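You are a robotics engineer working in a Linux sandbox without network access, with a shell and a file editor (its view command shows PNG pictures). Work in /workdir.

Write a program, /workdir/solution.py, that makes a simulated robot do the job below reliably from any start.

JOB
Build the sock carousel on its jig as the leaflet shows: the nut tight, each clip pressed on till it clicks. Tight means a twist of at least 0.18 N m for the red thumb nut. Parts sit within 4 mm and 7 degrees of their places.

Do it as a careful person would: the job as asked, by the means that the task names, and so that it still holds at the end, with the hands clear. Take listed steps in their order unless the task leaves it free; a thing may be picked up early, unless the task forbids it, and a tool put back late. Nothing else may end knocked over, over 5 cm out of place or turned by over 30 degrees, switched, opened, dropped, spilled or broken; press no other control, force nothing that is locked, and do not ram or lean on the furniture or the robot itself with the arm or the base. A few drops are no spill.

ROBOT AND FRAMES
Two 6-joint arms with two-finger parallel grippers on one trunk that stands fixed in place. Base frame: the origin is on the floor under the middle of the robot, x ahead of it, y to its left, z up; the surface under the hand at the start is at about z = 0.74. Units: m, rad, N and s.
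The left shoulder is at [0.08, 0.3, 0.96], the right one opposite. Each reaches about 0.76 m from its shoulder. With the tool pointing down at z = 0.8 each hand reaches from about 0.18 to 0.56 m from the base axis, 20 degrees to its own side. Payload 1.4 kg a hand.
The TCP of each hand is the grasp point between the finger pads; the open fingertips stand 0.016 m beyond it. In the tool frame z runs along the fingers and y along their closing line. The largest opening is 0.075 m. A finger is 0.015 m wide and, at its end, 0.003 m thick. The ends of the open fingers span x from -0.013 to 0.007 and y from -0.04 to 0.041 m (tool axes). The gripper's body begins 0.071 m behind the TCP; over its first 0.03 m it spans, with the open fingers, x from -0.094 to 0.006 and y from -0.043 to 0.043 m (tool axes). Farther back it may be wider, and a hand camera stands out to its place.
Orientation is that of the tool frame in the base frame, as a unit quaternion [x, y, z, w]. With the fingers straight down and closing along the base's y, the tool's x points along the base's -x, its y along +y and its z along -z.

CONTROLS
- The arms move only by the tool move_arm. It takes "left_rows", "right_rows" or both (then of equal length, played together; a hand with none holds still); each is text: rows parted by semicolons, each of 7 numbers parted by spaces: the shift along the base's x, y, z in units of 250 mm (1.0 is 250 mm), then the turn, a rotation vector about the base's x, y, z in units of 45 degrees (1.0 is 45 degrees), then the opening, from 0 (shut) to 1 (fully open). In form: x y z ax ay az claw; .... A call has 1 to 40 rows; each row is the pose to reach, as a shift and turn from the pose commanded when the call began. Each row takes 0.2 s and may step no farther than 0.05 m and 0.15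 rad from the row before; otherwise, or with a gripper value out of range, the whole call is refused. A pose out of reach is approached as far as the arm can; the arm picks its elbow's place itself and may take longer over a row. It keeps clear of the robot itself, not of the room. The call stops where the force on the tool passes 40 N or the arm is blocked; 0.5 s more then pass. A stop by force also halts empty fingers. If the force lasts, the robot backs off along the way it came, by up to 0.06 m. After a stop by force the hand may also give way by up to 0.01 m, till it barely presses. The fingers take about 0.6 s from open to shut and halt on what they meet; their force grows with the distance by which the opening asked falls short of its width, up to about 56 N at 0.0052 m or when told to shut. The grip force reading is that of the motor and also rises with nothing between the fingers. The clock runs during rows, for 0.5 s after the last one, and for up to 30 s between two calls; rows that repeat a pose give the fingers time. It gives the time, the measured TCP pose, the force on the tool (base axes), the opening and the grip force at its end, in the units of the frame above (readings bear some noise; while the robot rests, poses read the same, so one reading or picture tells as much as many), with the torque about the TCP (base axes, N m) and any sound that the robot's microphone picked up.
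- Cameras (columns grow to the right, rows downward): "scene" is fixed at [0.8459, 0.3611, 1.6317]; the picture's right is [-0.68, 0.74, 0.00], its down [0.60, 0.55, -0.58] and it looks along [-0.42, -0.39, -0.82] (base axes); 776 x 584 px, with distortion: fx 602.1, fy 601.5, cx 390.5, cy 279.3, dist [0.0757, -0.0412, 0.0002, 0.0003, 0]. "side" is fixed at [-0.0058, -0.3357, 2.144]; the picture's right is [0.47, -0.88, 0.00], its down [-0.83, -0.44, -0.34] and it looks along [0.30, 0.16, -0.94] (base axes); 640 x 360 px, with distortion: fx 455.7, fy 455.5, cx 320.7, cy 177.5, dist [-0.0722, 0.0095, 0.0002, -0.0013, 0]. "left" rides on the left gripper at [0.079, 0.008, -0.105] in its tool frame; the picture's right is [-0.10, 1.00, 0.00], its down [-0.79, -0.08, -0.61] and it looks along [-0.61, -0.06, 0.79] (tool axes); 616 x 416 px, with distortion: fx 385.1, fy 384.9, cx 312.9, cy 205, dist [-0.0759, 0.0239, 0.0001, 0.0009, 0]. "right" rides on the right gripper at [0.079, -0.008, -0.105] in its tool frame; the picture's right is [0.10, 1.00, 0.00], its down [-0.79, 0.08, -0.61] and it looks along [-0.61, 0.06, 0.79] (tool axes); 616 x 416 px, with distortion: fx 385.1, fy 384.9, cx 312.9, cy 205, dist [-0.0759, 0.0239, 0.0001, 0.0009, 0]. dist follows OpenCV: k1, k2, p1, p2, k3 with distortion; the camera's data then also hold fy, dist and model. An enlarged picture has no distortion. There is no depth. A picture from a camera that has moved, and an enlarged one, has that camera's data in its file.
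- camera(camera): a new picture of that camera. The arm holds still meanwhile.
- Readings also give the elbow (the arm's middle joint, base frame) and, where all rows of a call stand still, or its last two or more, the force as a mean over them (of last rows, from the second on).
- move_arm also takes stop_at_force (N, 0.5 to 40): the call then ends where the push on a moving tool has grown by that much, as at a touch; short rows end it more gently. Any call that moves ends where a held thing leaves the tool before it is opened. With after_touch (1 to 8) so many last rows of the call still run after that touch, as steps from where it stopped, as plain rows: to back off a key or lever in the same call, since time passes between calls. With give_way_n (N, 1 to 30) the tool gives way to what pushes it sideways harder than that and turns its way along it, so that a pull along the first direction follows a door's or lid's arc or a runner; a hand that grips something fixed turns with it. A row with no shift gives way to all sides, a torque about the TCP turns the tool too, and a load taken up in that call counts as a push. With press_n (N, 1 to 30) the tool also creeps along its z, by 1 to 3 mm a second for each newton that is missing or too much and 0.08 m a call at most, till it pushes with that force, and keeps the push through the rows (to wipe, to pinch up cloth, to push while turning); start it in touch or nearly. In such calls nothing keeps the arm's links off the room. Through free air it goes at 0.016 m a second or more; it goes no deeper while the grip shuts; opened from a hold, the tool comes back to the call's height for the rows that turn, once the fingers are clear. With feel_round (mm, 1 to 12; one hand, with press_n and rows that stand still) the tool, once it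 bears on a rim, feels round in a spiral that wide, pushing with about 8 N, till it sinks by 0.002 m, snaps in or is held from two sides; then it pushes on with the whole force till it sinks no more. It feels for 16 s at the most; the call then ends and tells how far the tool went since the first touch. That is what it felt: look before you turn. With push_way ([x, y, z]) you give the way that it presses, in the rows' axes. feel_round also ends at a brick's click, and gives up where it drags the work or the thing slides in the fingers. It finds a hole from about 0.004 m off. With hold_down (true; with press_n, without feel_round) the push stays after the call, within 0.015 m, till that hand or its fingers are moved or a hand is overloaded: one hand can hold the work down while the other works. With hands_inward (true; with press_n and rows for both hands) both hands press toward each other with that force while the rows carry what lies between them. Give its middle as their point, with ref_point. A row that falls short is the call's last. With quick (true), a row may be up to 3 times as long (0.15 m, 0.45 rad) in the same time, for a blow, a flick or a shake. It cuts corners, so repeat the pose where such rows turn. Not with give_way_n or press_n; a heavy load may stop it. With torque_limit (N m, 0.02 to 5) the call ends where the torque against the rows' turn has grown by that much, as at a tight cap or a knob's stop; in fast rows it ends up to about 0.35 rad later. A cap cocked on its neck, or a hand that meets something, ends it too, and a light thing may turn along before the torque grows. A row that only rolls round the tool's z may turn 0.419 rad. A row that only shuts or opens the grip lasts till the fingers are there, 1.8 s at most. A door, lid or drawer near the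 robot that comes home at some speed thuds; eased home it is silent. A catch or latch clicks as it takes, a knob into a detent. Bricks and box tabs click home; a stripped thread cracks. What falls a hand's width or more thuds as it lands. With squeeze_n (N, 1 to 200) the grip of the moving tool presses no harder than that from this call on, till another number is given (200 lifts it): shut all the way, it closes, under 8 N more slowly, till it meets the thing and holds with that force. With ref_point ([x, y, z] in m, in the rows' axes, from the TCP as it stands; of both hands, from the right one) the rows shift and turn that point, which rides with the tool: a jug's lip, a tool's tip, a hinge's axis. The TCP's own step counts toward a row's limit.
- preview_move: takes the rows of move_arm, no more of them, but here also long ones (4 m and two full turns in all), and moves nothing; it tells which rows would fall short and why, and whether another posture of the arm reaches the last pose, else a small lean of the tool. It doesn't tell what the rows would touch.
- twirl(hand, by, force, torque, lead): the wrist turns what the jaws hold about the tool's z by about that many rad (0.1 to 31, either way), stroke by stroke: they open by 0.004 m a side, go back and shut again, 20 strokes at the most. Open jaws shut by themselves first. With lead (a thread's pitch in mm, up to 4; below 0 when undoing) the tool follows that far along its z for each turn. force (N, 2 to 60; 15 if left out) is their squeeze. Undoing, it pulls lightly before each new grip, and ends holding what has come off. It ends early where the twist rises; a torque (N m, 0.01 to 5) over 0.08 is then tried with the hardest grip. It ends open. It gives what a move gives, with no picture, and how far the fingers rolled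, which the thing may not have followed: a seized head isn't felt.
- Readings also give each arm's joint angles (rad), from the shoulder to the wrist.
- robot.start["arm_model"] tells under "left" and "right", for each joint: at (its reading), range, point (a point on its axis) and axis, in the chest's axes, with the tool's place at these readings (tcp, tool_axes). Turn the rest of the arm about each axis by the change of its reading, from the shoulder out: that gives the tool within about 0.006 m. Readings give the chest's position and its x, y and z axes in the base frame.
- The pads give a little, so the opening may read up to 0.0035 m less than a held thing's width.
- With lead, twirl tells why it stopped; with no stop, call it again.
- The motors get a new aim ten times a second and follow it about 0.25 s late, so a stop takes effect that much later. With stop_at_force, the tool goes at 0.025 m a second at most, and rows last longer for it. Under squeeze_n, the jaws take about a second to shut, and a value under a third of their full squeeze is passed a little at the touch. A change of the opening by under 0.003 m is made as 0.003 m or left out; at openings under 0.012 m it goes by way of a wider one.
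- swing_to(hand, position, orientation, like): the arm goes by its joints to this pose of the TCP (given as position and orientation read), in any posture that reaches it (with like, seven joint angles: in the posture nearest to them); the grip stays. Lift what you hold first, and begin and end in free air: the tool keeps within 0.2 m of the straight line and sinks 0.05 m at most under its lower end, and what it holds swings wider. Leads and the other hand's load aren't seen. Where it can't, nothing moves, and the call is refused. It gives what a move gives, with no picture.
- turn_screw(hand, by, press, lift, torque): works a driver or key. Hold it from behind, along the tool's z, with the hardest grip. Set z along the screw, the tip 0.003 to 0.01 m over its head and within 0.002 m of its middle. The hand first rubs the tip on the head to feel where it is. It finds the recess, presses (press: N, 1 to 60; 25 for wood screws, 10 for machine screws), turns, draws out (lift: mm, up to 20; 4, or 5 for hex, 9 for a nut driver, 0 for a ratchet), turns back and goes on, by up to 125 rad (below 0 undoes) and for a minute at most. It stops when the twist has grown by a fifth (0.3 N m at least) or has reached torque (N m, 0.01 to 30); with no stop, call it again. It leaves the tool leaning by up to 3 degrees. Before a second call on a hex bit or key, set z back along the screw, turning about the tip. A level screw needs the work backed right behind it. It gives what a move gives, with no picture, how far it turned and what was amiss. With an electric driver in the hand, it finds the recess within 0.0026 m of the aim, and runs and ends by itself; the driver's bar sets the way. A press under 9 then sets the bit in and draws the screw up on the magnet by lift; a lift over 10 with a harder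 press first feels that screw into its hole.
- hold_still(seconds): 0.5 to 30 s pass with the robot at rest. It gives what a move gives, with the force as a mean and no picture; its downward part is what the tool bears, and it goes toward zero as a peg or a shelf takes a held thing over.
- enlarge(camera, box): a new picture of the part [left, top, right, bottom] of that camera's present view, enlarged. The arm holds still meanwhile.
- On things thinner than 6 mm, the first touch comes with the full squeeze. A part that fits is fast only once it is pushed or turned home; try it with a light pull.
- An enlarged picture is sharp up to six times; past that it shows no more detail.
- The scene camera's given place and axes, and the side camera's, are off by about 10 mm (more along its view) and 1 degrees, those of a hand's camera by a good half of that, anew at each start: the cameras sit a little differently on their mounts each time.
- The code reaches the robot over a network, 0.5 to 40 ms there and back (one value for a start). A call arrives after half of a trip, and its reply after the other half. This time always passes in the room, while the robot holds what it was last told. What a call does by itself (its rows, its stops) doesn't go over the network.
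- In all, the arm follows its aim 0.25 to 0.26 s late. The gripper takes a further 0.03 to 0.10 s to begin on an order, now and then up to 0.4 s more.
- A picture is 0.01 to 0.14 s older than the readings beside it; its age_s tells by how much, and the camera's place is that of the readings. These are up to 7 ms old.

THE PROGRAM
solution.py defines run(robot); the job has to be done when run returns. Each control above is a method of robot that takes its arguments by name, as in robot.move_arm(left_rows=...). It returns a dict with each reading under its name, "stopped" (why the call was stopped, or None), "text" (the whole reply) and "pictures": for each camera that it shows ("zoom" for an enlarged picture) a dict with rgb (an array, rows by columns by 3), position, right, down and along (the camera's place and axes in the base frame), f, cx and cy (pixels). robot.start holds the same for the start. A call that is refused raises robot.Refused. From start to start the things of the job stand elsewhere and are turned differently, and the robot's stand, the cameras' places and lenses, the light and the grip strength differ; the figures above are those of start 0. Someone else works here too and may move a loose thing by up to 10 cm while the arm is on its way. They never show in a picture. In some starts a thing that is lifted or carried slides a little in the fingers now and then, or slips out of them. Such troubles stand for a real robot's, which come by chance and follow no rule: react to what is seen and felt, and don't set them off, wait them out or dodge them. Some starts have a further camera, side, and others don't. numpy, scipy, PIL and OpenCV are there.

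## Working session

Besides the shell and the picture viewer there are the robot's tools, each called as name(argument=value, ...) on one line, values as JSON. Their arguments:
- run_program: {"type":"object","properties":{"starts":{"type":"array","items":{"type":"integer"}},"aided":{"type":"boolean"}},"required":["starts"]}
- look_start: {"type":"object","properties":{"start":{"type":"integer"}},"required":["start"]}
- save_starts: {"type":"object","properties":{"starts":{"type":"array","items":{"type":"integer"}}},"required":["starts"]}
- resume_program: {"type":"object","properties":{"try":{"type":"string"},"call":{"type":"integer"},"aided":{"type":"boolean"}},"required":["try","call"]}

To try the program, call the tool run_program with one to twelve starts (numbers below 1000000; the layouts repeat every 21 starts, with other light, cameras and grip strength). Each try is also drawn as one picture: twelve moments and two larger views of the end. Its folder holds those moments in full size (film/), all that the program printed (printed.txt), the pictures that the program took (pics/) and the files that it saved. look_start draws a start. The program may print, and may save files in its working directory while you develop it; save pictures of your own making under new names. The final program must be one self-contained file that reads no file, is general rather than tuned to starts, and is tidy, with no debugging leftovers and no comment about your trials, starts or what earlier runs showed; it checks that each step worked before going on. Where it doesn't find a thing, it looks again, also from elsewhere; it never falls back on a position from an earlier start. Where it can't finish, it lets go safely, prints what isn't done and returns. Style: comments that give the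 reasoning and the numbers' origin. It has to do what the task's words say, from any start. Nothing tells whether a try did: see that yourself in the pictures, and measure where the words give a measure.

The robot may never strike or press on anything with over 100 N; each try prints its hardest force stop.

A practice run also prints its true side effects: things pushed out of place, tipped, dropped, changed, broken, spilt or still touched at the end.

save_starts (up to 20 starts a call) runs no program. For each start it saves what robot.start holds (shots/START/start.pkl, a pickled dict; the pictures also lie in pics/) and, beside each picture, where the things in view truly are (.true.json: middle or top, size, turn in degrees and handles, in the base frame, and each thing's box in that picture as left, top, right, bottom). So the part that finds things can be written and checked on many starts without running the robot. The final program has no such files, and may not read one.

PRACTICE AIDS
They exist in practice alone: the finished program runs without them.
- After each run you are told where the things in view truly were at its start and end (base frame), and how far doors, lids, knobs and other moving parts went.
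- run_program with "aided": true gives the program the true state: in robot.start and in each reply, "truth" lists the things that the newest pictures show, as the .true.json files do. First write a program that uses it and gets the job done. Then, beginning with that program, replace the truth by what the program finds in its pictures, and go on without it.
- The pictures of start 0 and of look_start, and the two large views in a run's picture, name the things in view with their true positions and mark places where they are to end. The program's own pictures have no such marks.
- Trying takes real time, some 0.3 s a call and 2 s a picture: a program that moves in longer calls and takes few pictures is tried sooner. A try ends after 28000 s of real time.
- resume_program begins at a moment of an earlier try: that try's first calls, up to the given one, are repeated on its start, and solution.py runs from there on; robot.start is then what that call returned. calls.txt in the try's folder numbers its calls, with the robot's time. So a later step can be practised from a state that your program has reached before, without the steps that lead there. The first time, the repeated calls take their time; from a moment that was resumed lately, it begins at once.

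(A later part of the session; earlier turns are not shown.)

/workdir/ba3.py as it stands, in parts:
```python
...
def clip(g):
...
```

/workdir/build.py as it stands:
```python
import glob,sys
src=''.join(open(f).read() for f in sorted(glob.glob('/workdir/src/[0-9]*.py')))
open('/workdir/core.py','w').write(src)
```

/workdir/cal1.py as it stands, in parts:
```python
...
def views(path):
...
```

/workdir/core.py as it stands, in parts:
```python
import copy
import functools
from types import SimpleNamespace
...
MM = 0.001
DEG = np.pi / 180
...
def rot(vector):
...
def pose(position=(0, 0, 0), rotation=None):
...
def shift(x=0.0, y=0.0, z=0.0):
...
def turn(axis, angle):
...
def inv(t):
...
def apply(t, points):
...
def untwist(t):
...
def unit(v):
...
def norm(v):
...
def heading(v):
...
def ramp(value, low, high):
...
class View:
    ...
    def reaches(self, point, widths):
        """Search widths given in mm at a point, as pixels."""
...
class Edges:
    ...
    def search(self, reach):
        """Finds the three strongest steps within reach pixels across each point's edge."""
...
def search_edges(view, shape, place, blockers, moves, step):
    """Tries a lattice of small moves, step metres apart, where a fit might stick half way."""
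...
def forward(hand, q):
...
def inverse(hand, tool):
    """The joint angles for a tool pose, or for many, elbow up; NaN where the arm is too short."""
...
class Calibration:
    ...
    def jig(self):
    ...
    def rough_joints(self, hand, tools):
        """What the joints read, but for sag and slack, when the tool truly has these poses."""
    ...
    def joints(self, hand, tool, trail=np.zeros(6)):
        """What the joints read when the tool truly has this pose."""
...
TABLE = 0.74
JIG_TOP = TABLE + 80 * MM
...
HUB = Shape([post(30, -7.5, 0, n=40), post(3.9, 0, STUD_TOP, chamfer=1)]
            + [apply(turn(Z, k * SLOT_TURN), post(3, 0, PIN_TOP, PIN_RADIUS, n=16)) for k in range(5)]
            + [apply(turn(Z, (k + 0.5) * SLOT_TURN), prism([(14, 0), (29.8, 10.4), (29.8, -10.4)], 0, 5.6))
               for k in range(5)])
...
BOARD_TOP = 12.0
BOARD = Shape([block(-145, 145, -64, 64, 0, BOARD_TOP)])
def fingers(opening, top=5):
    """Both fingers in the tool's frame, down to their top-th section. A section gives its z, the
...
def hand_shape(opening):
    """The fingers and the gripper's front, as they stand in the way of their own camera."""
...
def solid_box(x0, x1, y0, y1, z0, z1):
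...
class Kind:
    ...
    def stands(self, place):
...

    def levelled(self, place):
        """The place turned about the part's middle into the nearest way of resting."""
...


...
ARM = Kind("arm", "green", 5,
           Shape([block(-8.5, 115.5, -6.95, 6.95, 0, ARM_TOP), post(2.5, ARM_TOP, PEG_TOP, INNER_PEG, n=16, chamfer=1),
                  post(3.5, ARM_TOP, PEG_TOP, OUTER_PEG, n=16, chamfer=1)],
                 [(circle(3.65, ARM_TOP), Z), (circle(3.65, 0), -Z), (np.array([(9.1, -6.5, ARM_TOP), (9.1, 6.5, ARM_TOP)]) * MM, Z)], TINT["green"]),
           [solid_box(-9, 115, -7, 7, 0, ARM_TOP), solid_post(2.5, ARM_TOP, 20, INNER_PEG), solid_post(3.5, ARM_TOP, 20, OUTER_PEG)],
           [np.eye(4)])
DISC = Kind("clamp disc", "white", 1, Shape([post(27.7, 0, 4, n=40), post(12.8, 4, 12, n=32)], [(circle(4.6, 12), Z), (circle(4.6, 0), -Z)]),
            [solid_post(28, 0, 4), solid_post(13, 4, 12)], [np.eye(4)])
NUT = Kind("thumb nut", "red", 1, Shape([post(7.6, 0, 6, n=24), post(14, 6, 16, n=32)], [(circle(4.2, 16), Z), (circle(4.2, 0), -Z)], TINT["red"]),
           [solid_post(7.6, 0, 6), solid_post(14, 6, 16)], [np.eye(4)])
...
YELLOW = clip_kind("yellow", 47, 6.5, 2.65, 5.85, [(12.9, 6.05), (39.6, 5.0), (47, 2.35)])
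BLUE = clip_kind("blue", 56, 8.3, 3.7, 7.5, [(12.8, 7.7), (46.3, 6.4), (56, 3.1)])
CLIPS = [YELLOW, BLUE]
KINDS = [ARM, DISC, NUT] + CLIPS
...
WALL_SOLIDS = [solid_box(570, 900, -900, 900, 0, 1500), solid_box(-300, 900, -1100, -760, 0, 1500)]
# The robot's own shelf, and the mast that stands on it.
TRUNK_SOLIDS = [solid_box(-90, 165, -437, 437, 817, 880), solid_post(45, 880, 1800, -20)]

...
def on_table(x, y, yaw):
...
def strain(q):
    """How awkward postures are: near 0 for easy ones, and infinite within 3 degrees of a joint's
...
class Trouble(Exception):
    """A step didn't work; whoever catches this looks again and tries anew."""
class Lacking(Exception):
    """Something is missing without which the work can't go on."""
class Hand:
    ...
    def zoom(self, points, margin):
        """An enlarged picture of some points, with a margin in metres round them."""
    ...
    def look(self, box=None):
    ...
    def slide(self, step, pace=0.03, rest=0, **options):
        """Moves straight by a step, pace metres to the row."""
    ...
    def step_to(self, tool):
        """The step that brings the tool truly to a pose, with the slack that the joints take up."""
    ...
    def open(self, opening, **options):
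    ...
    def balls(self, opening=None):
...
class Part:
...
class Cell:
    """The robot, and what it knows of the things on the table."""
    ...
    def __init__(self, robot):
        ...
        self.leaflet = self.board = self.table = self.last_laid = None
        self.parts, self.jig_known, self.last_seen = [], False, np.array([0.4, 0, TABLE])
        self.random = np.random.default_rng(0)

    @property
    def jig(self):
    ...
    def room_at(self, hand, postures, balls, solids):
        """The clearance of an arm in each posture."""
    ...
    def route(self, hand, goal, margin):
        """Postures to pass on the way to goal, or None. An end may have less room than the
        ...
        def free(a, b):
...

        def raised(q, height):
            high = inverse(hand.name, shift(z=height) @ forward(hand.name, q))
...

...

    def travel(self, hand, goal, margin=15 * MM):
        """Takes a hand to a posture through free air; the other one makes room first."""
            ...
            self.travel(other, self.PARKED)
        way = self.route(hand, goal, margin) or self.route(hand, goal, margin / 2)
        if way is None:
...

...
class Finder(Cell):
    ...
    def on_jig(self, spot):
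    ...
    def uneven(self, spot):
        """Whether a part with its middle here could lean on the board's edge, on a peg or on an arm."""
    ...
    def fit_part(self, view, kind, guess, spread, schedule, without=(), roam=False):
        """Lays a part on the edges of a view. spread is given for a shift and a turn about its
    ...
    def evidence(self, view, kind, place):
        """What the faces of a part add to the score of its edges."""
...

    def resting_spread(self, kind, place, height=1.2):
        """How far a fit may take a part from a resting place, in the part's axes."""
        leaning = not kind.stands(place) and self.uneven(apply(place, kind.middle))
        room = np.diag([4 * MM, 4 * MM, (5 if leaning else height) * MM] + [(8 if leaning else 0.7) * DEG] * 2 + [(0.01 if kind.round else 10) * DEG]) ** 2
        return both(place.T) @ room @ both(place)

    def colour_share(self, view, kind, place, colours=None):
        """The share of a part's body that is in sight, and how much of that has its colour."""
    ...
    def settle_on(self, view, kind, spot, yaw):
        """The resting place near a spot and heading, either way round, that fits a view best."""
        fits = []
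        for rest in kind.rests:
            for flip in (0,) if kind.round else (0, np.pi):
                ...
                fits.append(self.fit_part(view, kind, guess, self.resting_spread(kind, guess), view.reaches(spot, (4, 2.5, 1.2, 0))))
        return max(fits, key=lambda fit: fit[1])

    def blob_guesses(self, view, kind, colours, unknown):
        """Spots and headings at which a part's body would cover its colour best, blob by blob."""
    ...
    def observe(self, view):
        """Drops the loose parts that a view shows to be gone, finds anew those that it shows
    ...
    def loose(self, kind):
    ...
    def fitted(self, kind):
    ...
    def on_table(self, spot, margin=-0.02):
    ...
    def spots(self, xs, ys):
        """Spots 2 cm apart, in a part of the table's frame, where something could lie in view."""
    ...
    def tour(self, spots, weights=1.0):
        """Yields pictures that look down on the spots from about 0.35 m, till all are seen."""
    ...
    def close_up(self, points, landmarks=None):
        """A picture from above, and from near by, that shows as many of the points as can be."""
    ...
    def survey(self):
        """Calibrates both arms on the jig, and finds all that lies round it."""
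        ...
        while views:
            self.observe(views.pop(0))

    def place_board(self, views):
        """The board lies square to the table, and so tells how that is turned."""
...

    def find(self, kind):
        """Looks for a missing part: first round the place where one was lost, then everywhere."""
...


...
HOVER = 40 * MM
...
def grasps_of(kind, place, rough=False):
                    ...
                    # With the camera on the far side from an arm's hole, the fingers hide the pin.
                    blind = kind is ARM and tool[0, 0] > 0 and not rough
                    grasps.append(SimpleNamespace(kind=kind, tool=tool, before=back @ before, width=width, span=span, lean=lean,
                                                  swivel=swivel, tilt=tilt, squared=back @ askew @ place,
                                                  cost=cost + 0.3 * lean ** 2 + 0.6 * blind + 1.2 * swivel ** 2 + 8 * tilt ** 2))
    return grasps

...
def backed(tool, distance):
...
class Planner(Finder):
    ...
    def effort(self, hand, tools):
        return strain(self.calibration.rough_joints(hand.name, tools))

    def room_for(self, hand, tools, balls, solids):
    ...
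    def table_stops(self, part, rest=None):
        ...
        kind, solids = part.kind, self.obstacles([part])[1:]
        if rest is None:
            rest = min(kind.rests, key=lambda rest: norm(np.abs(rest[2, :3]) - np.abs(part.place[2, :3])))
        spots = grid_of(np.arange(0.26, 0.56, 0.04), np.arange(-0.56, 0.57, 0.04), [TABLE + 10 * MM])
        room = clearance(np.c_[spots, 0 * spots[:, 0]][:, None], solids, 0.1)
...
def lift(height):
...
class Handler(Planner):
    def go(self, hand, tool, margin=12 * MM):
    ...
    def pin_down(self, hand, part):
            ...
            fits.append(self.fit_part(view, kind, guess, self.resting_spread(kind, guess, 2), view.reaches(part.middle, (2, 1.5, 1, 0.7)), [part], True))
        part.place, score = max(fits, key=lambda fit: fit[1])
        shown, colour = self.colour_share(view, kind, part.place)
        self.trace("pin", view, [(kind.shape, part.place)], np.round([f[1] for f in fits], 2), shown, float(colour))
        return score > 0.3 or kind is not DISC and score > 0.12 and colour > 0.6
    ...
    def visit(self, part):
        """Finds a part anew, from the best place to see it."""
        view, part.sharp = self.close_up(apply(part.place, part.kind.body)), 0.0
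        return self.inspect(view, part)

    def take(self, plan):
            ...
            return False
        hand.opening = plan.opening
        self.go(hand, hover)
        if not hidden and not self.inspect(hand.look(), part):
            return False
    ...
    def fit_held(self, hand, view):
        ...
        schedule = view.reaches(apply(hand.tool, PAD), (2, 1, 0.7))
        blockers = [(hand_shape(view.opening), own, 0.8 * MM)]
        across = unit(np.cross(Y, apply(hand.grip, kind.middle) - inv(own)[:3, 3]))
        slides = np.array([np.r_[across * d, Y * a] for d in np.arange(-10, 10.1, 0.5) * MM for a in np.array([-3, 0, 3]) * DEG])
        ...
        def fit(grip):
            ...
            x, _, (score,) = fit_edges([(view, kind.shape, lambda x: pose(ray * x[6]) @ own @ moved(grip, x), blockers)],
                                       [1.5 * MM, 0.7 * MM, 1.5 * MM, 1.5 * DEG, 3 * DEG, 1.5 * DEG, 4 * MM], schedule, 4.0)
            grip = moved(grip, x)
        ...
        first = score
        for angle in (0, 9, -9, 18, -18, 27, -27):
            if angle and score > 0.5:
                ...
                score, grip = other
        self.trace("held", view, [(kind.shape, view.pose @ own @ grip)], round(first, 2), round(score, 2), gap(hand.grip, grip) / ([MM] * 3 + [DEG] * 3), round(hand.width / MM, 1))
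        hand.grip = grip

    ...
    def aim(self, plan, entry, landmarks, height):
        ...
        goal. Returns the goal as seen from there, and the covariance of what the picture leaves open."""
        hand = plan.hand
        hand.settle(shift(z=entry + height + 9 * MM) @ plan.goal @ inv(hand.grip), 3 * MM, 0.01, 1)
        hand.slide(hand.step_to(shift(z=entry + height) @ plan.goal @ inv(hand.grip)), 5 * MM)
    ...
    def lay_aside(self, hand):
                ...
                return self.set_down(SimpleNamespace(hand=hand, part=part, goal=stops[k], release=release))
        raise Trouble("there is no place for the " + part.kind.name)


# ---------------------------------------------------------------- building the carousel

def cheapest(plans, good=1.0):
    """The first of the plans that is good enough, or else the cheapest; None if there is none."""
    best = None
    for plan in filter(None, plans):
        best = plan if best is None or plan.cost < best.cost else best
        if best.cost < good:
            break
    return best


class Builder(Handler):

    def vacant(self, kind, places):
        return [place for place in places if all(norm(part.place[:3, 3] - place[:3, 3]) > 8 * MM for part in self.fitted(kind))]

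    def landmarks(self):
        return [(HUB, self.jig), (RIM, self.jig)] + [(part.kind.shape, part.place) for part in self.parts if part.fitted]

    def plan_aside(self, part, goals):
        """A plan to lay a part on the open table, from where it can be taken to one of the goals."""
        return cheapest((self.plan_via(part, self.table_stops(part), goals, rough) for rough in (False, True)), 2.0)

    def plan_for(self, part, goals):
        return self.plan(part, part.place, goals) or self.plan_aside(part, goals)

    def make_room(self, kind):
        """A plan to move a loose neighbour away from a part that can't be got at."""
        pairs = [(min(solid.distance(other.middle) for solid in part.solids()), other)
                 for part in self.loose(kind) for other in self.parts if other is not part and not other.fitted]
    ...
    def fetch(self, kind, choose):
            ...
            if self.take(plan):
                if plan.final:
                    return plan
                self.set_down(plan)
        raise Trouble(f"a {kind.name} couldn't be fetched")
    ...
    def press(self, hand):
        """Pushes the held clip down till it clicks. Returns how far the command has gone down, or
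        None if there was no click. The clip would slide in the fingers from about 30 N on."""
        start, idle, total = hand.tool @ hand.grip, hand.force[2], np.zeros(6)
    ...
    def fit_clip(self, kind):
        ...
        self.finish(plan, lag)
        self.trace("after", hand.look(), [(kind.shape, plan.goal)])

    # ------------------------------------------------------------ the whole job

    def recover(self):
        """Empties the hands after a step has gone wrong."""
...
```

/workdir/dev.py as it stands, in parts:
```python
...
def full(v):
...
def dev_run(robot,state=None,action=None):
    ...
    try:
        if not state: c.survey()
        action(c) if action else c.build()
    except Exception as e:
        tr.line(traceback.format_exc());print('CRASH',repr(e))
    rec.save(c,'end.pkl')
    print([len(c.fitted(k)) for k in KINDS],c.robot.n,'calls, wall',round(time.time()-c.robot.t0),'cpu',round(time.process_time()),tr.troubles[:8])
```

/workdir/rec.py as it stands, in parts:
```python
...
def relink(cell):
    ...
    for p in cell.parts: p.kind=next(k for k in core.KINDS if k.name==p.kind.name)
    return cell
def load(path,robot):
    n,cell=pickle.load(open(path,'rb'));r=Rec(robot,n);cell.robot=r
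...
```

```bash
cd /workdir && cat ed.py && cat > e1.py <<'E'
from ed import edit
edit('70_cell',
(('        def raised(q, height):','    def travel(self'),'''        def raised(q, height, way=Z):
            high = inverse(hand.name, pose(height * way) @ forward(hand.name, q))
            return high if np.isfinite(strain(high)) else drawn_in(q, height / 0.3)

        def drawn_in(q, share):
            return q + share * (np.r_[q[0], 0.1, 1.5, 1.3, q[4:]] - q)

        def arches(a, b):
            yield [b]
            for lifted, amounts in ((raised, (0.04, 0.09, 0.15)), (drawn_in, (0.5, 1))):
                for amount in amounts:
                    first, last = lifted(a, amount), lifted(b, amount)
                    yield from ([lifted((a + b) / 2, amount), b], [first, b], [last, b], [first, last, b])
            for _ in range(10):
                between = self.random.uniform(np.minimum(a, b), np.maximum(a, b))
                yield [raised(a, 0.06), drawn_in(between, self.random.random()), raised(b, 0.06), b]

        def doorway(q):
            """The roomiest of some postures that can be had straight from one in a narrow place."""
            near = [q] + [raised(q, self.random.uniform(0.03, 0.09), unit(self.random.normal(size=3) + Z)) for _ in range(30)]
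            return next((near[k] for k in np.argsort(-self.room_at(hand, near, balls, solids)) if free(q, near[k])), q)

        def ways():
            yield from arches(hand.q, goal)
            for _ in range(2):
                first, last = doorway(hand.q), doorway(goal)
                yield from ([first] + way + [goal] for way in arches(first, last))

        return next((way for way in ways() if all(free(a, b) for a, b in zip([hand.q] + way, way))), None)

'''),
('self.route(hand, goal, margin) or self.route(hand, goal, margin / 2)','self.route(hand, goal, margin) or self.route(hand, goal, margin / 2) or self.route(hand, goal, 2 * MM)'),
('''        self.random = np.random.default_rng(0)
''','''        # The hand and the pose with which a part is being taken or fitted, and those with which that went wrong.
        self.attempt, self.shunned = None, []
        self.random = np.random.default_rng(0)
'''))
edit('55_room',('''# The robot's own shelf, and the mast that stands on it.
TRUNK_SOLIDS = [solid_box(-90, 165, -437, 437, 817, 880)''','''# The robot's own shelf, with 5 mm to spare since the arm refuses to come near it, and the mast on it.
TRUNK_SOLIDS = [solid_box(-90, 170, -442, 442, 812, 885)'''))
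edit('80_plan',
('''        return strain(self.calibration.rough_joints(hand.name, tools))
''','''        """How awkward poses are for an arm; the more so near one that has failed before."""
        cost = strain(self.calibration.rough_joints(hand.name, tools))
        for tool in (tool for other, tool in self.shunned if other is hand):
            near = np.linalg.norm(tools[..., :3, 3] - tool[:3, 3], axis=-1) < 15 * MM
            cost = cost + 1.0 * near * ((tools[..., :3, :3] * tool[:3, :3]).sum(axis=(-2, -1)) > 1 + 2 * np.cos(20 * DEG))
        return cost
'''),
('''                    blind = kind is ARM and tool[0, 0] > 0 and not rough
''','''                    blind = kind is ARM and tool[0, 0] > 0 and not rough
                    # The camera looks 35 degrees off the fingers; with more lean that way it sees the part edge on.
                    grazing = ramp(-lean, 20 * DEG, 48 * DEG)
'''),
('0.6 * blind + 1.2','0.6 * (blind + grazing) + 1.2'))
edit('75_parts',
('''    def resting_spread(self, kind, place, height=1.2):
        """How far a fit may take a part from a resting place, in the part's axes."""
        leaning = not kind.stands(place) and self.uneven(apply(place, kind.middle))
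''','''    def propped(self, view, kind, place):
        """The ways in which a part that looks like this may lie on or against something 12 mm high,
        as the board and the arms are: level or pitched, and nearer or farther along the line of sight."""
        middle = apply(place, kind.middle)
        ray, length = unit(middle - view.pose[:3, 3]), place[:3, :3] @ kind.length
        ground = (JIG_TOP if self.on_jig(middle) else TABLE) + apply(kind.rests[0], kind.middle)[2]
        poses = [(0, 0), (6, 0), (12, 0)] + [(rise, way * pitch) for rise, pitch in ((6, 12), (9, 24), (16, 12)) for way in (1, -1) if kind in CLIPS]
        for rise, pitch in poses:
            # Turned about this axis, its length keeps its direction in the picture.
            axis = unit(np.cross(ray, length))
            axes = min((rot(axis * a) @ place[:3, :3] for a in np.arange(-45, 46) * DEG),
                       key=lambda axes: abs((axes @ kind.length)[2] - np.sin(pitch * DEG)))
            level = kind.levelled(pose(rotation=axes))[:3, :3]
            axes = level if kind.round else rot(np.cross(level @ kind.length, axes @ kind.length)) @ level
            yield pose(middle + ray * (ground + rise * MM - middle[2]) / min(ray[2], -0.3), axes) @ pose(-kind.middle)

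    def resting_spread(self, kind, place, height=1.2):
        """How far a fit may take a part from a resting place, in the part's axes."""
        leaning = not kind.stands(place) and self.uneven(apply(place, kind.middle))
'''))
edit('85_handle',
(('        fits = []\n        for t in turns:','        part.place, score = max(fits'),'''        guesses = [part.place @ pose(kind.middle) @ t @ pose(-kind.middle) for t in turns]
        if not kind.stands(part.place) and self.uneven(part.middle):
            guesses = [place for guess in guesses for place in self.propped(view, kind, guess)]
        elif not kind.stands(part.place) and kind in CLIPS:
            guesses = [on_table(*part.middle[:2], heading(guess[:3, 2])) @ kind.nearest_rest(guess) for guess in guesses]
        fits = [self.fit_part(view, kind, guess, self.resting_spread(kind, guess, 2), view.reaches(part.middle, (2, 1.5, 1, 0.7)), [part], True)
                for guess in guesses]
'''),
('np.round([f[1] for f in fits], 2), shown, float(colour))','np.reshape([f[1] * 100 for f in fits], (len(turns), -1)).max(axis=1).round(), shown, float(colour), part.middle / MM, (part.place[:3, :3] @ kind.length)[2] / DEG)'),
('''        hand.opening = plan.opening
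        self.go(hand, hover)
''','''        hand.opening, self.attempt = plan.opening, (hand, plan.place @ grasp.before)
        self.go(hand, hover)
'''),
('''        blockers = [(hand_shape(view.opening), own, 0.8 * MM)]
''','''        blockers = [(hand_shape(view.opening), own, 0.8 * MM), (HUB, inv(view.pose) @ self.jig, 1.5 * MM)]
'''),
('''1.5 * DEG, 3 * DEG, 1.5 * DEG, 4 * MM], schedule''','''1.5 * DEG, 2 * DEG, 1.5 * DEG, 4 * MM], schedule'''),
(('        for angle in (0, 9, -9, 18','        self.trace("held"'),'''        # A turn between the pads shows only in the perspective, so it takes a much better fit to believe in one.
        for angle in (0, 9, -9, 18, -18, 27, -27):
            if angle and score > 0.45:
                break
            turned = moved(hand.grip, np.r_[0, 0, 0, Y * angle * DEG])
            other = fit(moved(turned, search_edges(view, kind.shape, lambda x: own @ moved(turned, x), blockers, slides, MM)[0]))
            if other[0] - (0.16 if angle else 0.04) > score:
                score, grip = other[0] - 0.15 * bool(angle), other[1]
'''),
('round(hand.width / MM, 1))\n        hand.grip = grip','round(hand.width / MM, 1), self.evidence(view, kind, view.pose @ own @ grip))\n        hand.grip = grip'),
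('''        hand = plan.hand
        self.go(hand, shift(z=entry + height + 9 * MM)''','''        hand = plan.hand
        self.go(hand, shift(z=entry + height + 9 * MM)'''))
edit('80_plan',('''        if rest is None:
            rest = min(kind.rests, key=lambda rest: norm(np.abs(rest[2, :3]) - np.abs(part.place[2, :3])))
''','''        rest = kind.nearest_rest(part.place) if rest is None else rest
'''))
edit('45_things',('''    def levelled(self, place):''','''    def nearest_rest(self, place):
        return min(self.rests, key=lambda rest: norm(np.abs(rest[2, :3]) - np.abs(place[2, :3])))

    def levelled(self, place):'''))
E
python e1.py && python build.py && cat > t2.py <<'E'
# replay pin views on uneven ground
from dev import *
import rec,sys,time
Cell.trace=lambda *a:None
SC=pickle.load(open('scenes.pkl','rb'))
for s in (4,6,13,14,18):
    c=rec.state(f'runs/026_start{s}/end.pkl');c.shunned=[];true=rec.relink(SC[s]).parts;prev=None
    for n,tag,v,P,G in rec.stream(f'runs/026_start{s}/views.pkl'):
        if tag=='seen': prev=P
        if tag!='pin' : continue
        k=next(k for k in KINDS if k.name==P[0][0]);old=Part(k,P[0][1])
        if not c.uneven(old.middle): continue
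        c.parts=[Part(next(k for k in KINDS if k.name==a),b) for a,b in prev]
        part=min((p for p in c.parts if p.kind is k),key=lambda p:norm(p.middle-old.middle));t=min((p for p in true if p.kind is k),key=lambda p:norm(p.middle-old.middle))
        if norm(t.middle-old.middle)>.03: continue
        h=c.hands[v.camera];h.held=None;v=full(v);h.zoom=lambda *a:v;start=Part(k,part.place);t0=time.time()
        c.pin_down(h,part)
        f=lambda p:f"{np.round((p.middle-t.middle)/MM,1)} {np.arcsin((p.place[:3,:3]@k.length)[2])/DEG:.0f}"
        print(s,n,k.name[:4],'true',np.round(t.middle/MM),f(t)[-3:],'| from',f(start),'| old',f(old),'| new',f(part),round(time.time()-t0,1))
E
OMP_NUM_THREADS=1 python t2.py
```

```text
def edit(p,*pairs):
    p='/workdir/src/'+p+'.py';s=open(p).read()
    for a,b in pairs:
        if isinstance(a,tuple):
            i=s.index(a[0]);j=s.index(a[1],i) if a[1] else len(s);s=s[:i]+b+s[j:]
        else:
            assert s.count(a)==1,(p,a,s.count(a));s=s.replace(a,b)
    open(p,'w').write(s)Traceback (most recent call last):
  File "/workdir/e1.py", line 40, in <module>
    edit('55_room',('''# The robot's own shelf, and the mast that stands on it.
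    ~~~~^^^^^^^^^^^^^^^^^^^^^^^^^^^^^^^^^^^^^^^^^^^^^^^^^^^^^^^^^^^^^^^^^^^^^^^
    TRUNK_SOLIDS = [solid_box(-90, 165, -437, 437, 817, 880)''','''# The robot's own shelf, with 5 mm to spare since the arm refuses to come near it, and the mast on it.
    ^^^^^^^^^^^^^^^^^^^^^^^^^^^^^^^^^^^^^^^^^^^^^^^^^^^^^^^^^^^^^^^^^^^^^^^^^^^^^^^^^^^^^^^^^^^^^^^^^^^^^^^^^^^^^^^^^^^^^^^^^^^^^^^^^^^^^^^^^^^^^^^^^^^^^^^^^^^^^^^^^^^^^
    TRUNK_SOLIDS = [solid_box(-90, 170, -442, 442, 812, 885)'''))
    ^^^^^^^^^^^^^^^^^^^^^^^^^^^^^^^^^^^^^^^^^^^^^^^^^^^^^^^^^^^^^
  File "/workdir/ed.py", line 7, in edit
    assert s.count(a)==1,(p,a,s.count(a));s=s.replace(a,b)
           ^^^^^^^^^^^^^
AssertionError: ('/workdir/src/55_room.py', "# The robot's own shelf, and the mast that stands on it.\nTRUNK_SOLIDS = [solid_box(-90, 165, -437, 437, 817, 880)", 0)
python3.13: can't open file '/workdir/t2.py': [Errno 2] No such file or directory
```

```bash
cd /workdir && python - <<'E'
s=open('e1.py').read()
i=s.index("edit('55_room'");open('e1.py','w').write("from ed import edit\n"+s[i:].replace("edit('55_room'","edit('45_things'"))
E
python e1.py && python build.py; cat > t2.py <<'E'
# replay pin views on uneven ground
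from dev import *
import rec,sys,time
Cell.trace=lambda *a:None
SC=pickle.load(open('scenes.pkl','rb'))
for s in (4,6,13,14,18):
    c=rec.state(f'runs/026_start{s}/end.pkl');c.shunned=[];true=rec.relink(SC[s]).parts;prev=None
    for n,tag,v,P,G in rec.stream(f'runs/026_start{s}/views.pkl'):
        if tag=='seen': prev=P
        if tag!='pin' : continue
        k=next(k for k in KINDS if k.name==P[0][0]);old=Part(k,P[0][1])
        if not c.uneven(old.middle): continue
        c.parts=[Part(next(k for k in KINDS if k.name==a),b) for a,b in prev]
        part=min((p for p in c.parts if p.kind is k),key=lambda p:norm(p.middle-old.middle));t=min((p for p in true if p.kind is k),key=lambda p:norm(p.middle-old.middle))
        if norm(t.middle-old.middle)>.03: continue
        h=c.hands[v.camera];h.held=None;v=full(v);h.zoom=lambda *a:v;start=Part(k,part.place);t0=time.time()
        c.pin_down(h,part)
        f=lambda p:f"{np.round((p.middle-t.middle)/MM,1)} {np.arcsin((p.place[:3,:3]@k.length)[2])/DEG:.0f}"
        print(s,n,k.name[:4],'true',np.round(t.middle/MM),f(t)[-3:],'| from',f(start),'| old',f(old),'| new',f(part),round(time.time()-t0,1))
E
OMP_NUM_THREADS=1 python t2.py
```

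```text
4 115 blue true [542.  22. 759.]  -3 | from [ 4.1 -0.6 -0.5] -3 | old [ 1.2 -0.2  2.7] -4 | new [ 4.8 -1.1 -0.8] -2 3.6
4 118 blue true [542.  22. 759.]  -3 | from [ 1.2 -0.2  2.7] -4 | old [2.2 0.4 1.5] -3 | new [ 4.8 -0.1 -1.2] -2 3.6
6 85 yell true [ 543. -347.  758.]  -1 | from [1.9 2.2 1.9] -0 | old [2.1 3.5 4.6] 3 | new [1.9 2.3 1.8] 1 3.2
6 89 yell true [ 461. -244.  758.]  -3 | from [ 0.4 -0.6  1.2] -1 | old [ 1.  -1.9  4.8] 1 | new [ 0.9 -2.   5.9] -1 3.2
13 94 blue true [ 448. -305.  748.]  -1 | from [ 1.2 -1.1  5.6] -0 | old [ 1.2 -0.8  4.9] -0 | new [ 1.1 -0.7  5.1] -1 3.0
13 128 yell true [ 404. -445.  758.]  -3 | from [ 1.7 -2.1  4.6] 3 | old [ 1.7 -1.9  4.2] -0 | new [ 1.7 -1.8  4.1] -0 3.1
13 146 yell true [ 497. -333.  754.] -23 | from [  4.2  16.1 -16.3] -15 | old [  4.8  16.  -14.3] -15 | new [ 4.  -6.1  6.5] -20 3.8
13 149 yell true [ 497. -333.  754.] -23 | from [ 10.6   4.5 -11.4] -5 | old [  8.5   4.2 -10.3] -11 | new [ 1.8  0.2 -1.1] -24 3.4
13 152 yell true [ 497. -333.  754.] -23 | from [  8.5   4.2 -10.3] -11 | old [ 2.2 -1.4 -0.4] 15 | new [ 2.4 -0.  -0.2] -22 3.4
13 155 yell true [ 497. -333.  754.] -23 | from [ 2.2 -1.4 -0.4] 15 | old [ 2.3 -0.3  0.1] -22 | new [ 2.3 -0.2 -0.1] -22 3.3
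13 158 blue true [ 310. -329.  759.]  -3 | from [ 4.6 -0.5 -2.2] -1 | old [ 3.6  0.1 -0.1] -1 | new [ 3.6  0.1 -0.1] -1 3.3
14 80 yell true [ 309. -280.  758.]  -3 | from [0.2 0.9 3.3] -3 | old [0.3 1.1 3.3] -3 | new [0.3 1.1 3.3] -3 3.2
14 154 blue true [ 485. -296.  759.]  -3 | from [0.9 0.5 1.2] -1 | old [1.2 0.5 1. ] -2 | new [1.2 0.5 1. ] -2 2.9
18 93 blue true [ 441. -450.  759.]  -3 | from [ 1.4 -0.4 -0.2] -3 | old [-1.6 -1.8  5. ] 2 | new [ 0.5 -0.6  0.7] -2 3.2
18 96 blue true [ 441. -450.  759.]  -3 | from [-1.6 -1.8  5. ] 2 | old [-0.2 -0.9  1.3] -2 | new [-0.1 -0.9  1.2] -2 3.1
18 116 yell true [ 199. -310.  746.]  -3 | from [0.1 1.  8.1] -5 | old [-0.1  1.4  3.6] -2 | new [-0.1  1.3  4.2] -4 3.2
18 119 yell true [ 199. -310.  746.]  -3 | from [-0.1  1.4  3.6] -2 | old [-0.2  2.   1.3] 2 | new [0.  1.2 3.5] -2 3.1
18 122 yell true [ 199. -310.  746.]  -3 | from [-0.2  2.   1.3] 2 | old [-0.3  2.1  0.6] 3 | new [-0.   1.1  3. ] -2 3.1
18 138 yell true [ 175. -397.  746.]  -3 | from [1.8 1.5 7.2] -2 | old [1.6 1.8 4.1] -2 | new [1.7 1.8 4.1] -2 3.1
18 142 yell true [ 175. -397.  746.]  -3 | from [1.6 1.8 4.1] -2 | old [ 0.1 -0.4  6.2] -5 | new [ 0.2 -0.6  6.8] -5 2.8
18 146 yell true [ 175. -397.  746.]  -3 | from [ 0.1 -0.4  6.2] -5 | old [0.1 0.6 2.7] -2 | new [0.1 0.6 2.6] -2 3.3
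18 149 yell true [ 175. -397.  746.]  -3 | from [0.1 0.6 2.7] -2 | old [-0.1  0.   5.3] -4 | new [-0.2 -0.3  6.5] -5 2.9
18 153 blue true [ 233. -466.  749.]  -7 | from [ 1.9 -0.7 -1. ] -3 | old [ 1.9 -0.3 -0.5] -3 | new [ 1.8 -0.4 -0.7] -2 4.0
```

```bash
cd /workdir && cat > e1.py <<'E'
from ed import edit
edit('75_parts',
(('    def on_jig(self, spot):','    def uneven('),'''    def on_jig(self, spots):
        return (spots[..., 2] > JIG_TOP - 20 * MM) & (np.linalg.norm((spots - self.jig[:3, 3])[..., :2], axis=-1) < 0.135)

    def support(self, spots, inset=0.0):
        """The height of what a thing lies on, at a spot or many."""
        on_board = np.all(np.abs(apply(inv(self.board), spots)[..., :2]) < BOARD.corners.max(axis=0)[:2] - inset, axis=-1)
        return np.where(self.on_jig(spots), JIG_TOP, TABLE + BOARD_TOP * MM * on_board)

'''),
('''    def resting_spread(self''','''    def grounded(self, view, kind, place):
        """A part's size in a picture tells its distance only to some 5 mm. This slides it along the
        line of sight to the nearest place where it touches what is under it."""
        ray, slides = unit(apply(place, kind.middle) - view.pose[:3, 3]), np.arange(-8, 14, 0.5) * MM
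        points = apply(place, kind.balls[:, :3]) + slides[:, None, None] * ray
        above = (points[..., 2] - self.support(points, 2.5 * MM)).min(axis=1)
        return pose(ray * slides[np.argmin((above / (1.5 * MM)) ** 2 + (slides / (5 * MM)) ** 2)]) @ place

    def resting_spread(self'''))
edit('85_handle',('''        part.place, score = max(fits, key=lambda fit: fit[1])
''','''        part.place, score = max(fits, key=lambda fit: fit[1])
        if len(guesses) > len(turns):
            part.place = self.grounded(view, kind, part.place)
'''))
E
python e1.py && python build.py; OMP_NUM_THREADS=1 python t2.py | sed 's/| from.*| new/new/' | paste - -
```

```text
4 115 blue true [542.  22. 759.]  -3 new [ 3.7 -0.9  0.2] -2 3.0	4 118 blue true [542.  22. 759.]  -3 new [ 3.7  0.1 -0.2] -2 2.9
6 85 yell true [ 543. -347.  758.]  -1 new [ 1.8  1.3 -0.4] 1 2.7	6 89 yell true [ 461. -244.  758.]  -3 new [1.1 0.5 1. ] -1 2.7
13 94 blue true [ 448. -305.  748.]  -1 new [ 2.6 -0.3  0.4] -1 2.4	13 128 yell true [ 404. -445.  758.]  -3 new [ 3.1 -0.9  0.5] -0 2.5
13 146 yell true [ 497. -333.  754.] -23 new [ 5.8  2.3 -1.2] -20 3.3	13 149 yell true [ 497. -333.  754.] -23 new [ 1.1 -0.3  0.7] -24 2.9
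13 152 yell true [ 497. -333.  754.] -23 new [ 2.5  0.7 -1.5] -22 2.9	13 155 yell true [ 497. -333.  754.] -23 new [ 2.5  0.4 -0.9] -22 3.0
13 158 blue true [ 310. -329.  759.]  -3 new [3.3 0.1 0.3] -1 2.8	14 80 yell true [ 309. -280.  758.]  -3 new [1.5 0.9 0.6] -3 2.5
14 154 blue true [ 485. -296.  759.]  -3 new [1.7 0.4 0.1] -2 2.3	18 93 blue true [ 441. -450.  759.]  -3 new [ 0.9 -0.3 -0.2] -2 2.8
18 96 blue true [ 441. -450.  759.]  -3 new [ 0.4 -0.6 -0.1] -2 2.6	18 116 yell true [ 199. -310.  746.]  -3 new [-0.2  1.9  0.8] -4 2.5
18 119 yell true [ 199. -310.  746.]  -3 new [-0.1  2.   0.1] -2 2.5	18 122 yell true [ 199. -310.  746.]  -3 new [-0.2  2.   0.1] -2 2.5
18 138 yell true [ 175. -397.  746.]  -3 new [0.4 2.  0.3] -2 2.7	18 142 yell true [ 175. -397.  746.]  -3 new [-0.2  1.   1. ] -5 2.2
18 146 yell true [ 175. -397.  746.]  -3 new [-0.1  1.2  0.2] -2 2.6	18 149 yell true [ 175. -397.  746.]  -3 new [-0.3  1.1  1.2] -5 2.2
18 153 blue true [ 233. -466.  749.]  -7 new [ 1.9 -0.7 -1.1] -2 3.0	
```

```bash
cd /workdir && cat > e1.py <<'E'
from ed import edit
edit('75_parts',
('''        return max(fits, key=lambda fit: fit[1])

    def blob''','''        place, score = max(fits, key=lambda fit: fit[1])
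        return self.grounded(view, kind, place) if self.uneven(spot) else place, score

    def blob'''),
(('    def find(self, kind):',None),'''    def search(self, kind, radius, wanted):
        """Looks about, first round the place where a part was last seen, till that many of its kind are known."""
        spots = self.spots((-0.23, 0.43), (-0.68, 0.69))
        distances = np.linalg.norm((spots - self.last_seen)[:, :2], axis=1)
        near = distances < max(radius, np.sort(distances)[50])
        views = self.tour(spots[near], 0.02 + np.exp(-(distances[near] / 0.15) ** 2))
        while sum(part.kind is kind for part in self.parts) < wanted and (view := next(views, None)):
            self.observe(view)

    def find(self, kind):
        for _ in range(3):
            if not self.loose(kind):
                self.search(kind, np.inf, len(self.fitted(kind)) + 1)
        if not self.loose(kind):
            raise Lacking(f"a {kind.name} isn't to be found")
'''))
edit('85_handle',
('''        view, part.sharp = self.close_up(apply(part.place, part.kind.body)), 0.0
        return self.inspect(view, part)
''','''        part.sharp = np.inf if part.kind.stands(part.place) else 0.0
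        return self.inspect(self.close_up(apply(part.place, part.kind.body)), part)
'''),
('''        hand = plan.hand
        self.go(hand, shift(z=entry + height + 9 * MM)''','''        hand = plan.hand
        self.go(hand, shift(z=entry + height + 9 * MM)'''),
('''        raise Trouble("there is no place for the " + part.kind.name)
''','''        raise Trouble("there is no place for the " + part.kind.name)

    def lower_here(self, hand):
        """The last way to be rid of a part: straight down till it touches something."""
        lowest = apply(hand.tool @ hand.grip, hand.held.kind.shape.corners)[:, 2].min()
        with contextlib.suppress(Trouble):
            hand.slide(lift(TABLE - 5 * MM - lowest), 0.02, stop_at_force=6)

    def track_down(self, hand):
        """Finds a part that has left the fingers: straight under them, or else near by."""
        part, hand.held = hand.held, None
        place = part.kind.levelled(hand.tool @ hand.grip)
        corners = apply(place, part.kind.shape.corners)
        part.place = shift(z=self.support(corners).max() - corners[:, 2].min()) @ place
        self.last_seen, known = part.middle, sum(other.kind is part.kind for other in self.parts)
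        hand.open(max(hand.width, 20 * MM) + 10 * MM)
        with contextlib.suppress(Trouble):
            hand.slide(hand.step_to(backed(hand.tool, HOVER)))
        if not self.visit(part):
            self.search(part.kind, 0.25, known)

    def recover(self):
        """Empties the hands after a step has gone wrong."""
        for hand in self.hands.values():
            for _ in range(2):
                if hand.held is not None and hand.width > 1 * MM:
                    with contextlib.suppress(Trouble):
                        self.lay_aside(hand)
            if hand.held is not None and hand.width > 1 * MM:
                self.lower_here(hand)
            if hand.held is not None:
                self.track_down(hand)
'''))
edit('10_base',('import copy\n','import contextlib\nimport copy\n'))
edit('90_build',
('''                if plan.final:
                    return plan
''','''                self.attempt = plan.hand, plan.goal @ plan.grasp.tool
                if plan.final:
                    return plan
'''),
('''        """Pushes the held clip down till it clicks. Returns how far the command has gone down, or
        None if there was no click. The clip would slide in the fingers from about 30 N on."""''',
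'''        """Pushes the held clip down, eases off again, and tells whether it has clicked. That takes
        about 15 N; from about 30 N on the clip would slide in the fingers."""'''),
('''        self.trace("after", hand.look(), [(kind.shape, plan.goal)])
''','''        self.check_clip(plan.part, hand.zoom(apply(plan.goal, kind.shape.corners), 10 * MM))

    def check_clip(self, clip, view):
        fits = [self.fit_part(view, clip.kind, clip.place @ turn(Z, a), [3 * MM] * 3 + [2 * DEG, 2 * DEG, 6 * DEG],
                              view.reaches(clip.middle, (2, 1.5, 1, 0.7)), [clip], True) for a in (0, np.pi / 2)]
        self.trace("after", view, [(clip.kind.shape, fits[0][0])], np.array([f[1] for f in fits]) * 100, untwist(inv(clip.place) @ fits[0][0]) / ([MM] * 3 + [DEG] * 3), self.colour_share(view, clip.kind, fits[0][0]))
'''),
(('    def recover(self):',None),'''    def undone(self):
        return [kind for kind in KINDS if len(self.fitted(kind)) < kind.count]

    def build(self):
        """Takes the leaflet's steps in their order, and gives up after ten failures in a row."""
        steps = {ARM: self.fit_arm, DISC: self.fit_disc, NUT: self.fit_nut,
                 YELLOW: lambda: self.fit_clip(YELLOW), BLUE: lambda: self.fit_clip(BLUE)}
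        troubles = 0
        while self.undone():
            self.trace("step", None, self.undone()[0].name)
            try:
                self.attempt = None
                self.recover()
                if not self.surveyed:
                    self.survey()
                steps[self.undone()[0]]()
                troubles = 0
            except (Trouble, self.robot.Refused) as trouble:
                self.trace("TROUBLE", None, str(trouble))
                self.shunned += [self.attempt] if self.attempt else []
                troubles += 1
                if troubles == 10:
                    raise

    def leave(self):
        """Lets go of whatever is held, and takes the hands clear."""
        for action in [self.recover] + [functools.partial(self.travel, hand, self.PARKED) for hand in self.hands.values()]:
            with contextlib.suppress(Trouble, self.robot.Refused):
                action()


def run(robot):
    builder = Builder(robot)
    try:
        builder.build()
    except (Trouble, Lacking, robot.Refused) as reason:
        print("Stopped:", reason)
    builder.leave()
    for kind in builder.undone():
        print(f"Not done: {kind.count - len(builder.fitted(kind))} x {kind.name}")
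    if not builder.undone():
        print("The carousel is built.")
'''))
edit('70_cell',('self.parts, self.jig_known, self.last_seen = [], False, np.array([0.4, 0, TABLE])','self.parts, self.last_seen = [], np.array([0.4, 0, TABLE])\n        self.jig_known = self.surveyed = False'))
edit('75_parts',('''            self.observe(views.pop(0))
''','''            self.observe(views.pop(0))
        self.surveyed = True
'''))
s=open('dev.py').read()
s=s.replace('''        if not state: c.survey()
        action(c) if action else c.build()
    except Exception as e:
        tr.line(traceback.format_exc());print('CRASH',repr(e))
''','''        if not state and action: c.survey()
        action(c) if action else c.build()
    except Exception as e:
        tr.line(traceback.format_exc());print('CRASH',repr(e))
    if not action:
        try: c.leave()
        except Exception as e: tr.line(traceback.format_exc())
''')
open('dev.py','w').write(s)
s=open('rec.py').read()
s=s.replace("    return cell\ndef load","    for k,v in dict(last_laid=None,shunned=[],attempt=None,surveyed=True).items(): cell.__dict__.setdefault(k,v)\n    return cell\ndef load")
open('rec.py','w').write(s)
E
python e1.py && python build.py; cat > t1.py <<'E'
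from dev import *
import rec,time
c=rec.state('runs/026_start3/trouble135.pkl');h=c.hands['left'];t=time.time()
g=c.calibration.joints('left',shift(z=.02)@on_table(.35,.45,0)@ARM.rests[0]@inv(h.grip));print(g)
print(c.route(h,c.PARKED,.015),time.time()-t)
E
export OMP_NUM_THREADS=1; python t1.py; (python sim.py 0 1 2 3 4 5 6 7 8 9 > s1.txt & python sim.py 10 11 12 13 14 15 16 17 18 19 > s2.txt; wait); cat s1.txt s2.txt | cut -c1-220
```

```text
[-0.244  0.554  1.99   0.673  1.766 -1.301]
[array([ 0.993,  0.332,  2.03 ,  0.787,  1.771, -1.606]), array([ 0.993,  0.262,  1.947,  0.941,  1.771, -1.606]), array([-0.6  , -0.25 ,  1.75 ,  1.3  ,  1.571,  0.   ]), array([-0.6  , -0.25 ,  1.75 ,  1.3  ,  1.571,  0.   ])] 0.2851288318634033
0 bad 0 14s a l1.1[15,8]> (6) | c  (1) | t  (2) | y  (11) | b r0.5[-15,8]> (10)
1 bad 0 76s a l0.7[peg]> l0.9[15,0]> (7) | c  (1) | t  (1) | y l0.8[0,-16]> r1.8[-15,-8]> r1.4[-30,-8]> (15) | b l0.5[15,-8]> l3.2[30,16]> l1.3> (14)
2 bad 0 58s a  (6) | c  (1) | t  (2) | y r0.2[15,0]> r1.2[30,-16]> (12) | b r1.5[15,16]> (11)
3 bad 0 105s a l0.7[peg]> l2.3[15,-24]> (7) | c  (1) | t  (2) | y r1.1[end]> (14) | b r0.7[0,8]> r0.7[15,8]> (12)
4 bad 0 40s a l1.7[15,-8]> (6) | c  (1) | t  (2) | y  (13) | b l1.2[-30,8]> (15)
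5 bad 0 43s a  (5) | c  (1) | t  (1) | y l1.5[end]> r0.7[0,8]> (12) | b  (10)
6 bad 0 23s a  (5) | c  (1) | t  (2) | y r1.6> (10) | b r2.2[-30,24]> r0.1[-15,0]> r2.0> (12)
7 bad 0 10s a l1.8> (6) | c  (1) | t  (2) | y  (11) | b  (11)
8 bad 0 48s a l1.3 r1.5 l1.1[15,0]> (6) | c  (1) | t  (1) | y r1.9[end]> (13) | b r1.6> (11)
9 bad 0 14s a  (5) | c  (1) | t  (1) | y r0.1[15,0]> (11) | b l1.3> (10)
10 bad 0 37s a  (5) | c  (1) | t  (1) | y  (11) | b r0.5[-15,8]> r1.0[-30,16]> (13)
11 bad 0 55s a l0.9[peg]> (6) | c  (1) | t  (1) | y  (12) | b r1.6> r0.2[15,0]> (11)
12 bad 0 30s a  (5) | c  (1) | t  (1) | y  (12) | b l0.6[0,8]> l0.3[30,0]> (12)
13 bad 0 33s a  (6) | c  (1) | t  (1) | y  (12) | b r0.6[-15,-8]> (12)
14 bad 0 18s a l0.8[15,-8]> (6) | c l1.3[0,-8]> (2) | t  (2) | y r0.7[0,16]> (12) | b r1.4[-30,-8]> (11)
15 bad 0 25s a  (5) | c  (1) | t  (1) | y r0.6[0,16]> (13) | b r1.9[-15,-16]> r1.2[30,-16]> r1.4> (12)
16 bad 0 25s a r2.0 (5) | c  (1) | t  (1) | y r0.3[-15,0]> r0.4[0,8]> r0.3[15,8]> (13) | b  (11)
17 bad 0 33s a  (5) | c  (1) | t l1.6> r1.6 (2) | y r1.5> (13) | b  (10)
18 bad 2 49s a  (5) | c  (1) | t  (2) | y r1.3[0,16]> FAIL(0.175,-0.397,0.746 97) (12) | b r0.7[15,16]> FAIL(0.180,-0.132,0.747 160) (10)
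19 bad 0 13s a l1.4 (5) | c  (1) | t  (1) | y r1.3[30,8]> (12) | b  (8)
```

```bash
cd /workdir
cat > solution.py <<'E'
import sys,os
os.environ['OMP_NUM_THREADS']='1'
sys.path.insert(0,'/workdir')
from dev import *
def run(robot):
    dev_run(robot)
E
cp solution.py full.py; python build.py; tail -30 core.py | head -12; df -h /workdir | tail -1; du -sh runs
```

```text
                self.recover()
                if not self.surveyed:
                    self.survey()
                steps[self.undone()[0]]()
                troubles = 0
            except (Trouble, self.robot.Refused) as trouble:
                self.trace("TROUBLE", None, str(trouble))
                self.shunned += [self.attempt] if self.attempt else []
                troubles += 1
                if troubles == 10:
                    raise

/dev/vda        252G  4.0G   78G   5% /
2.4G	runs
```

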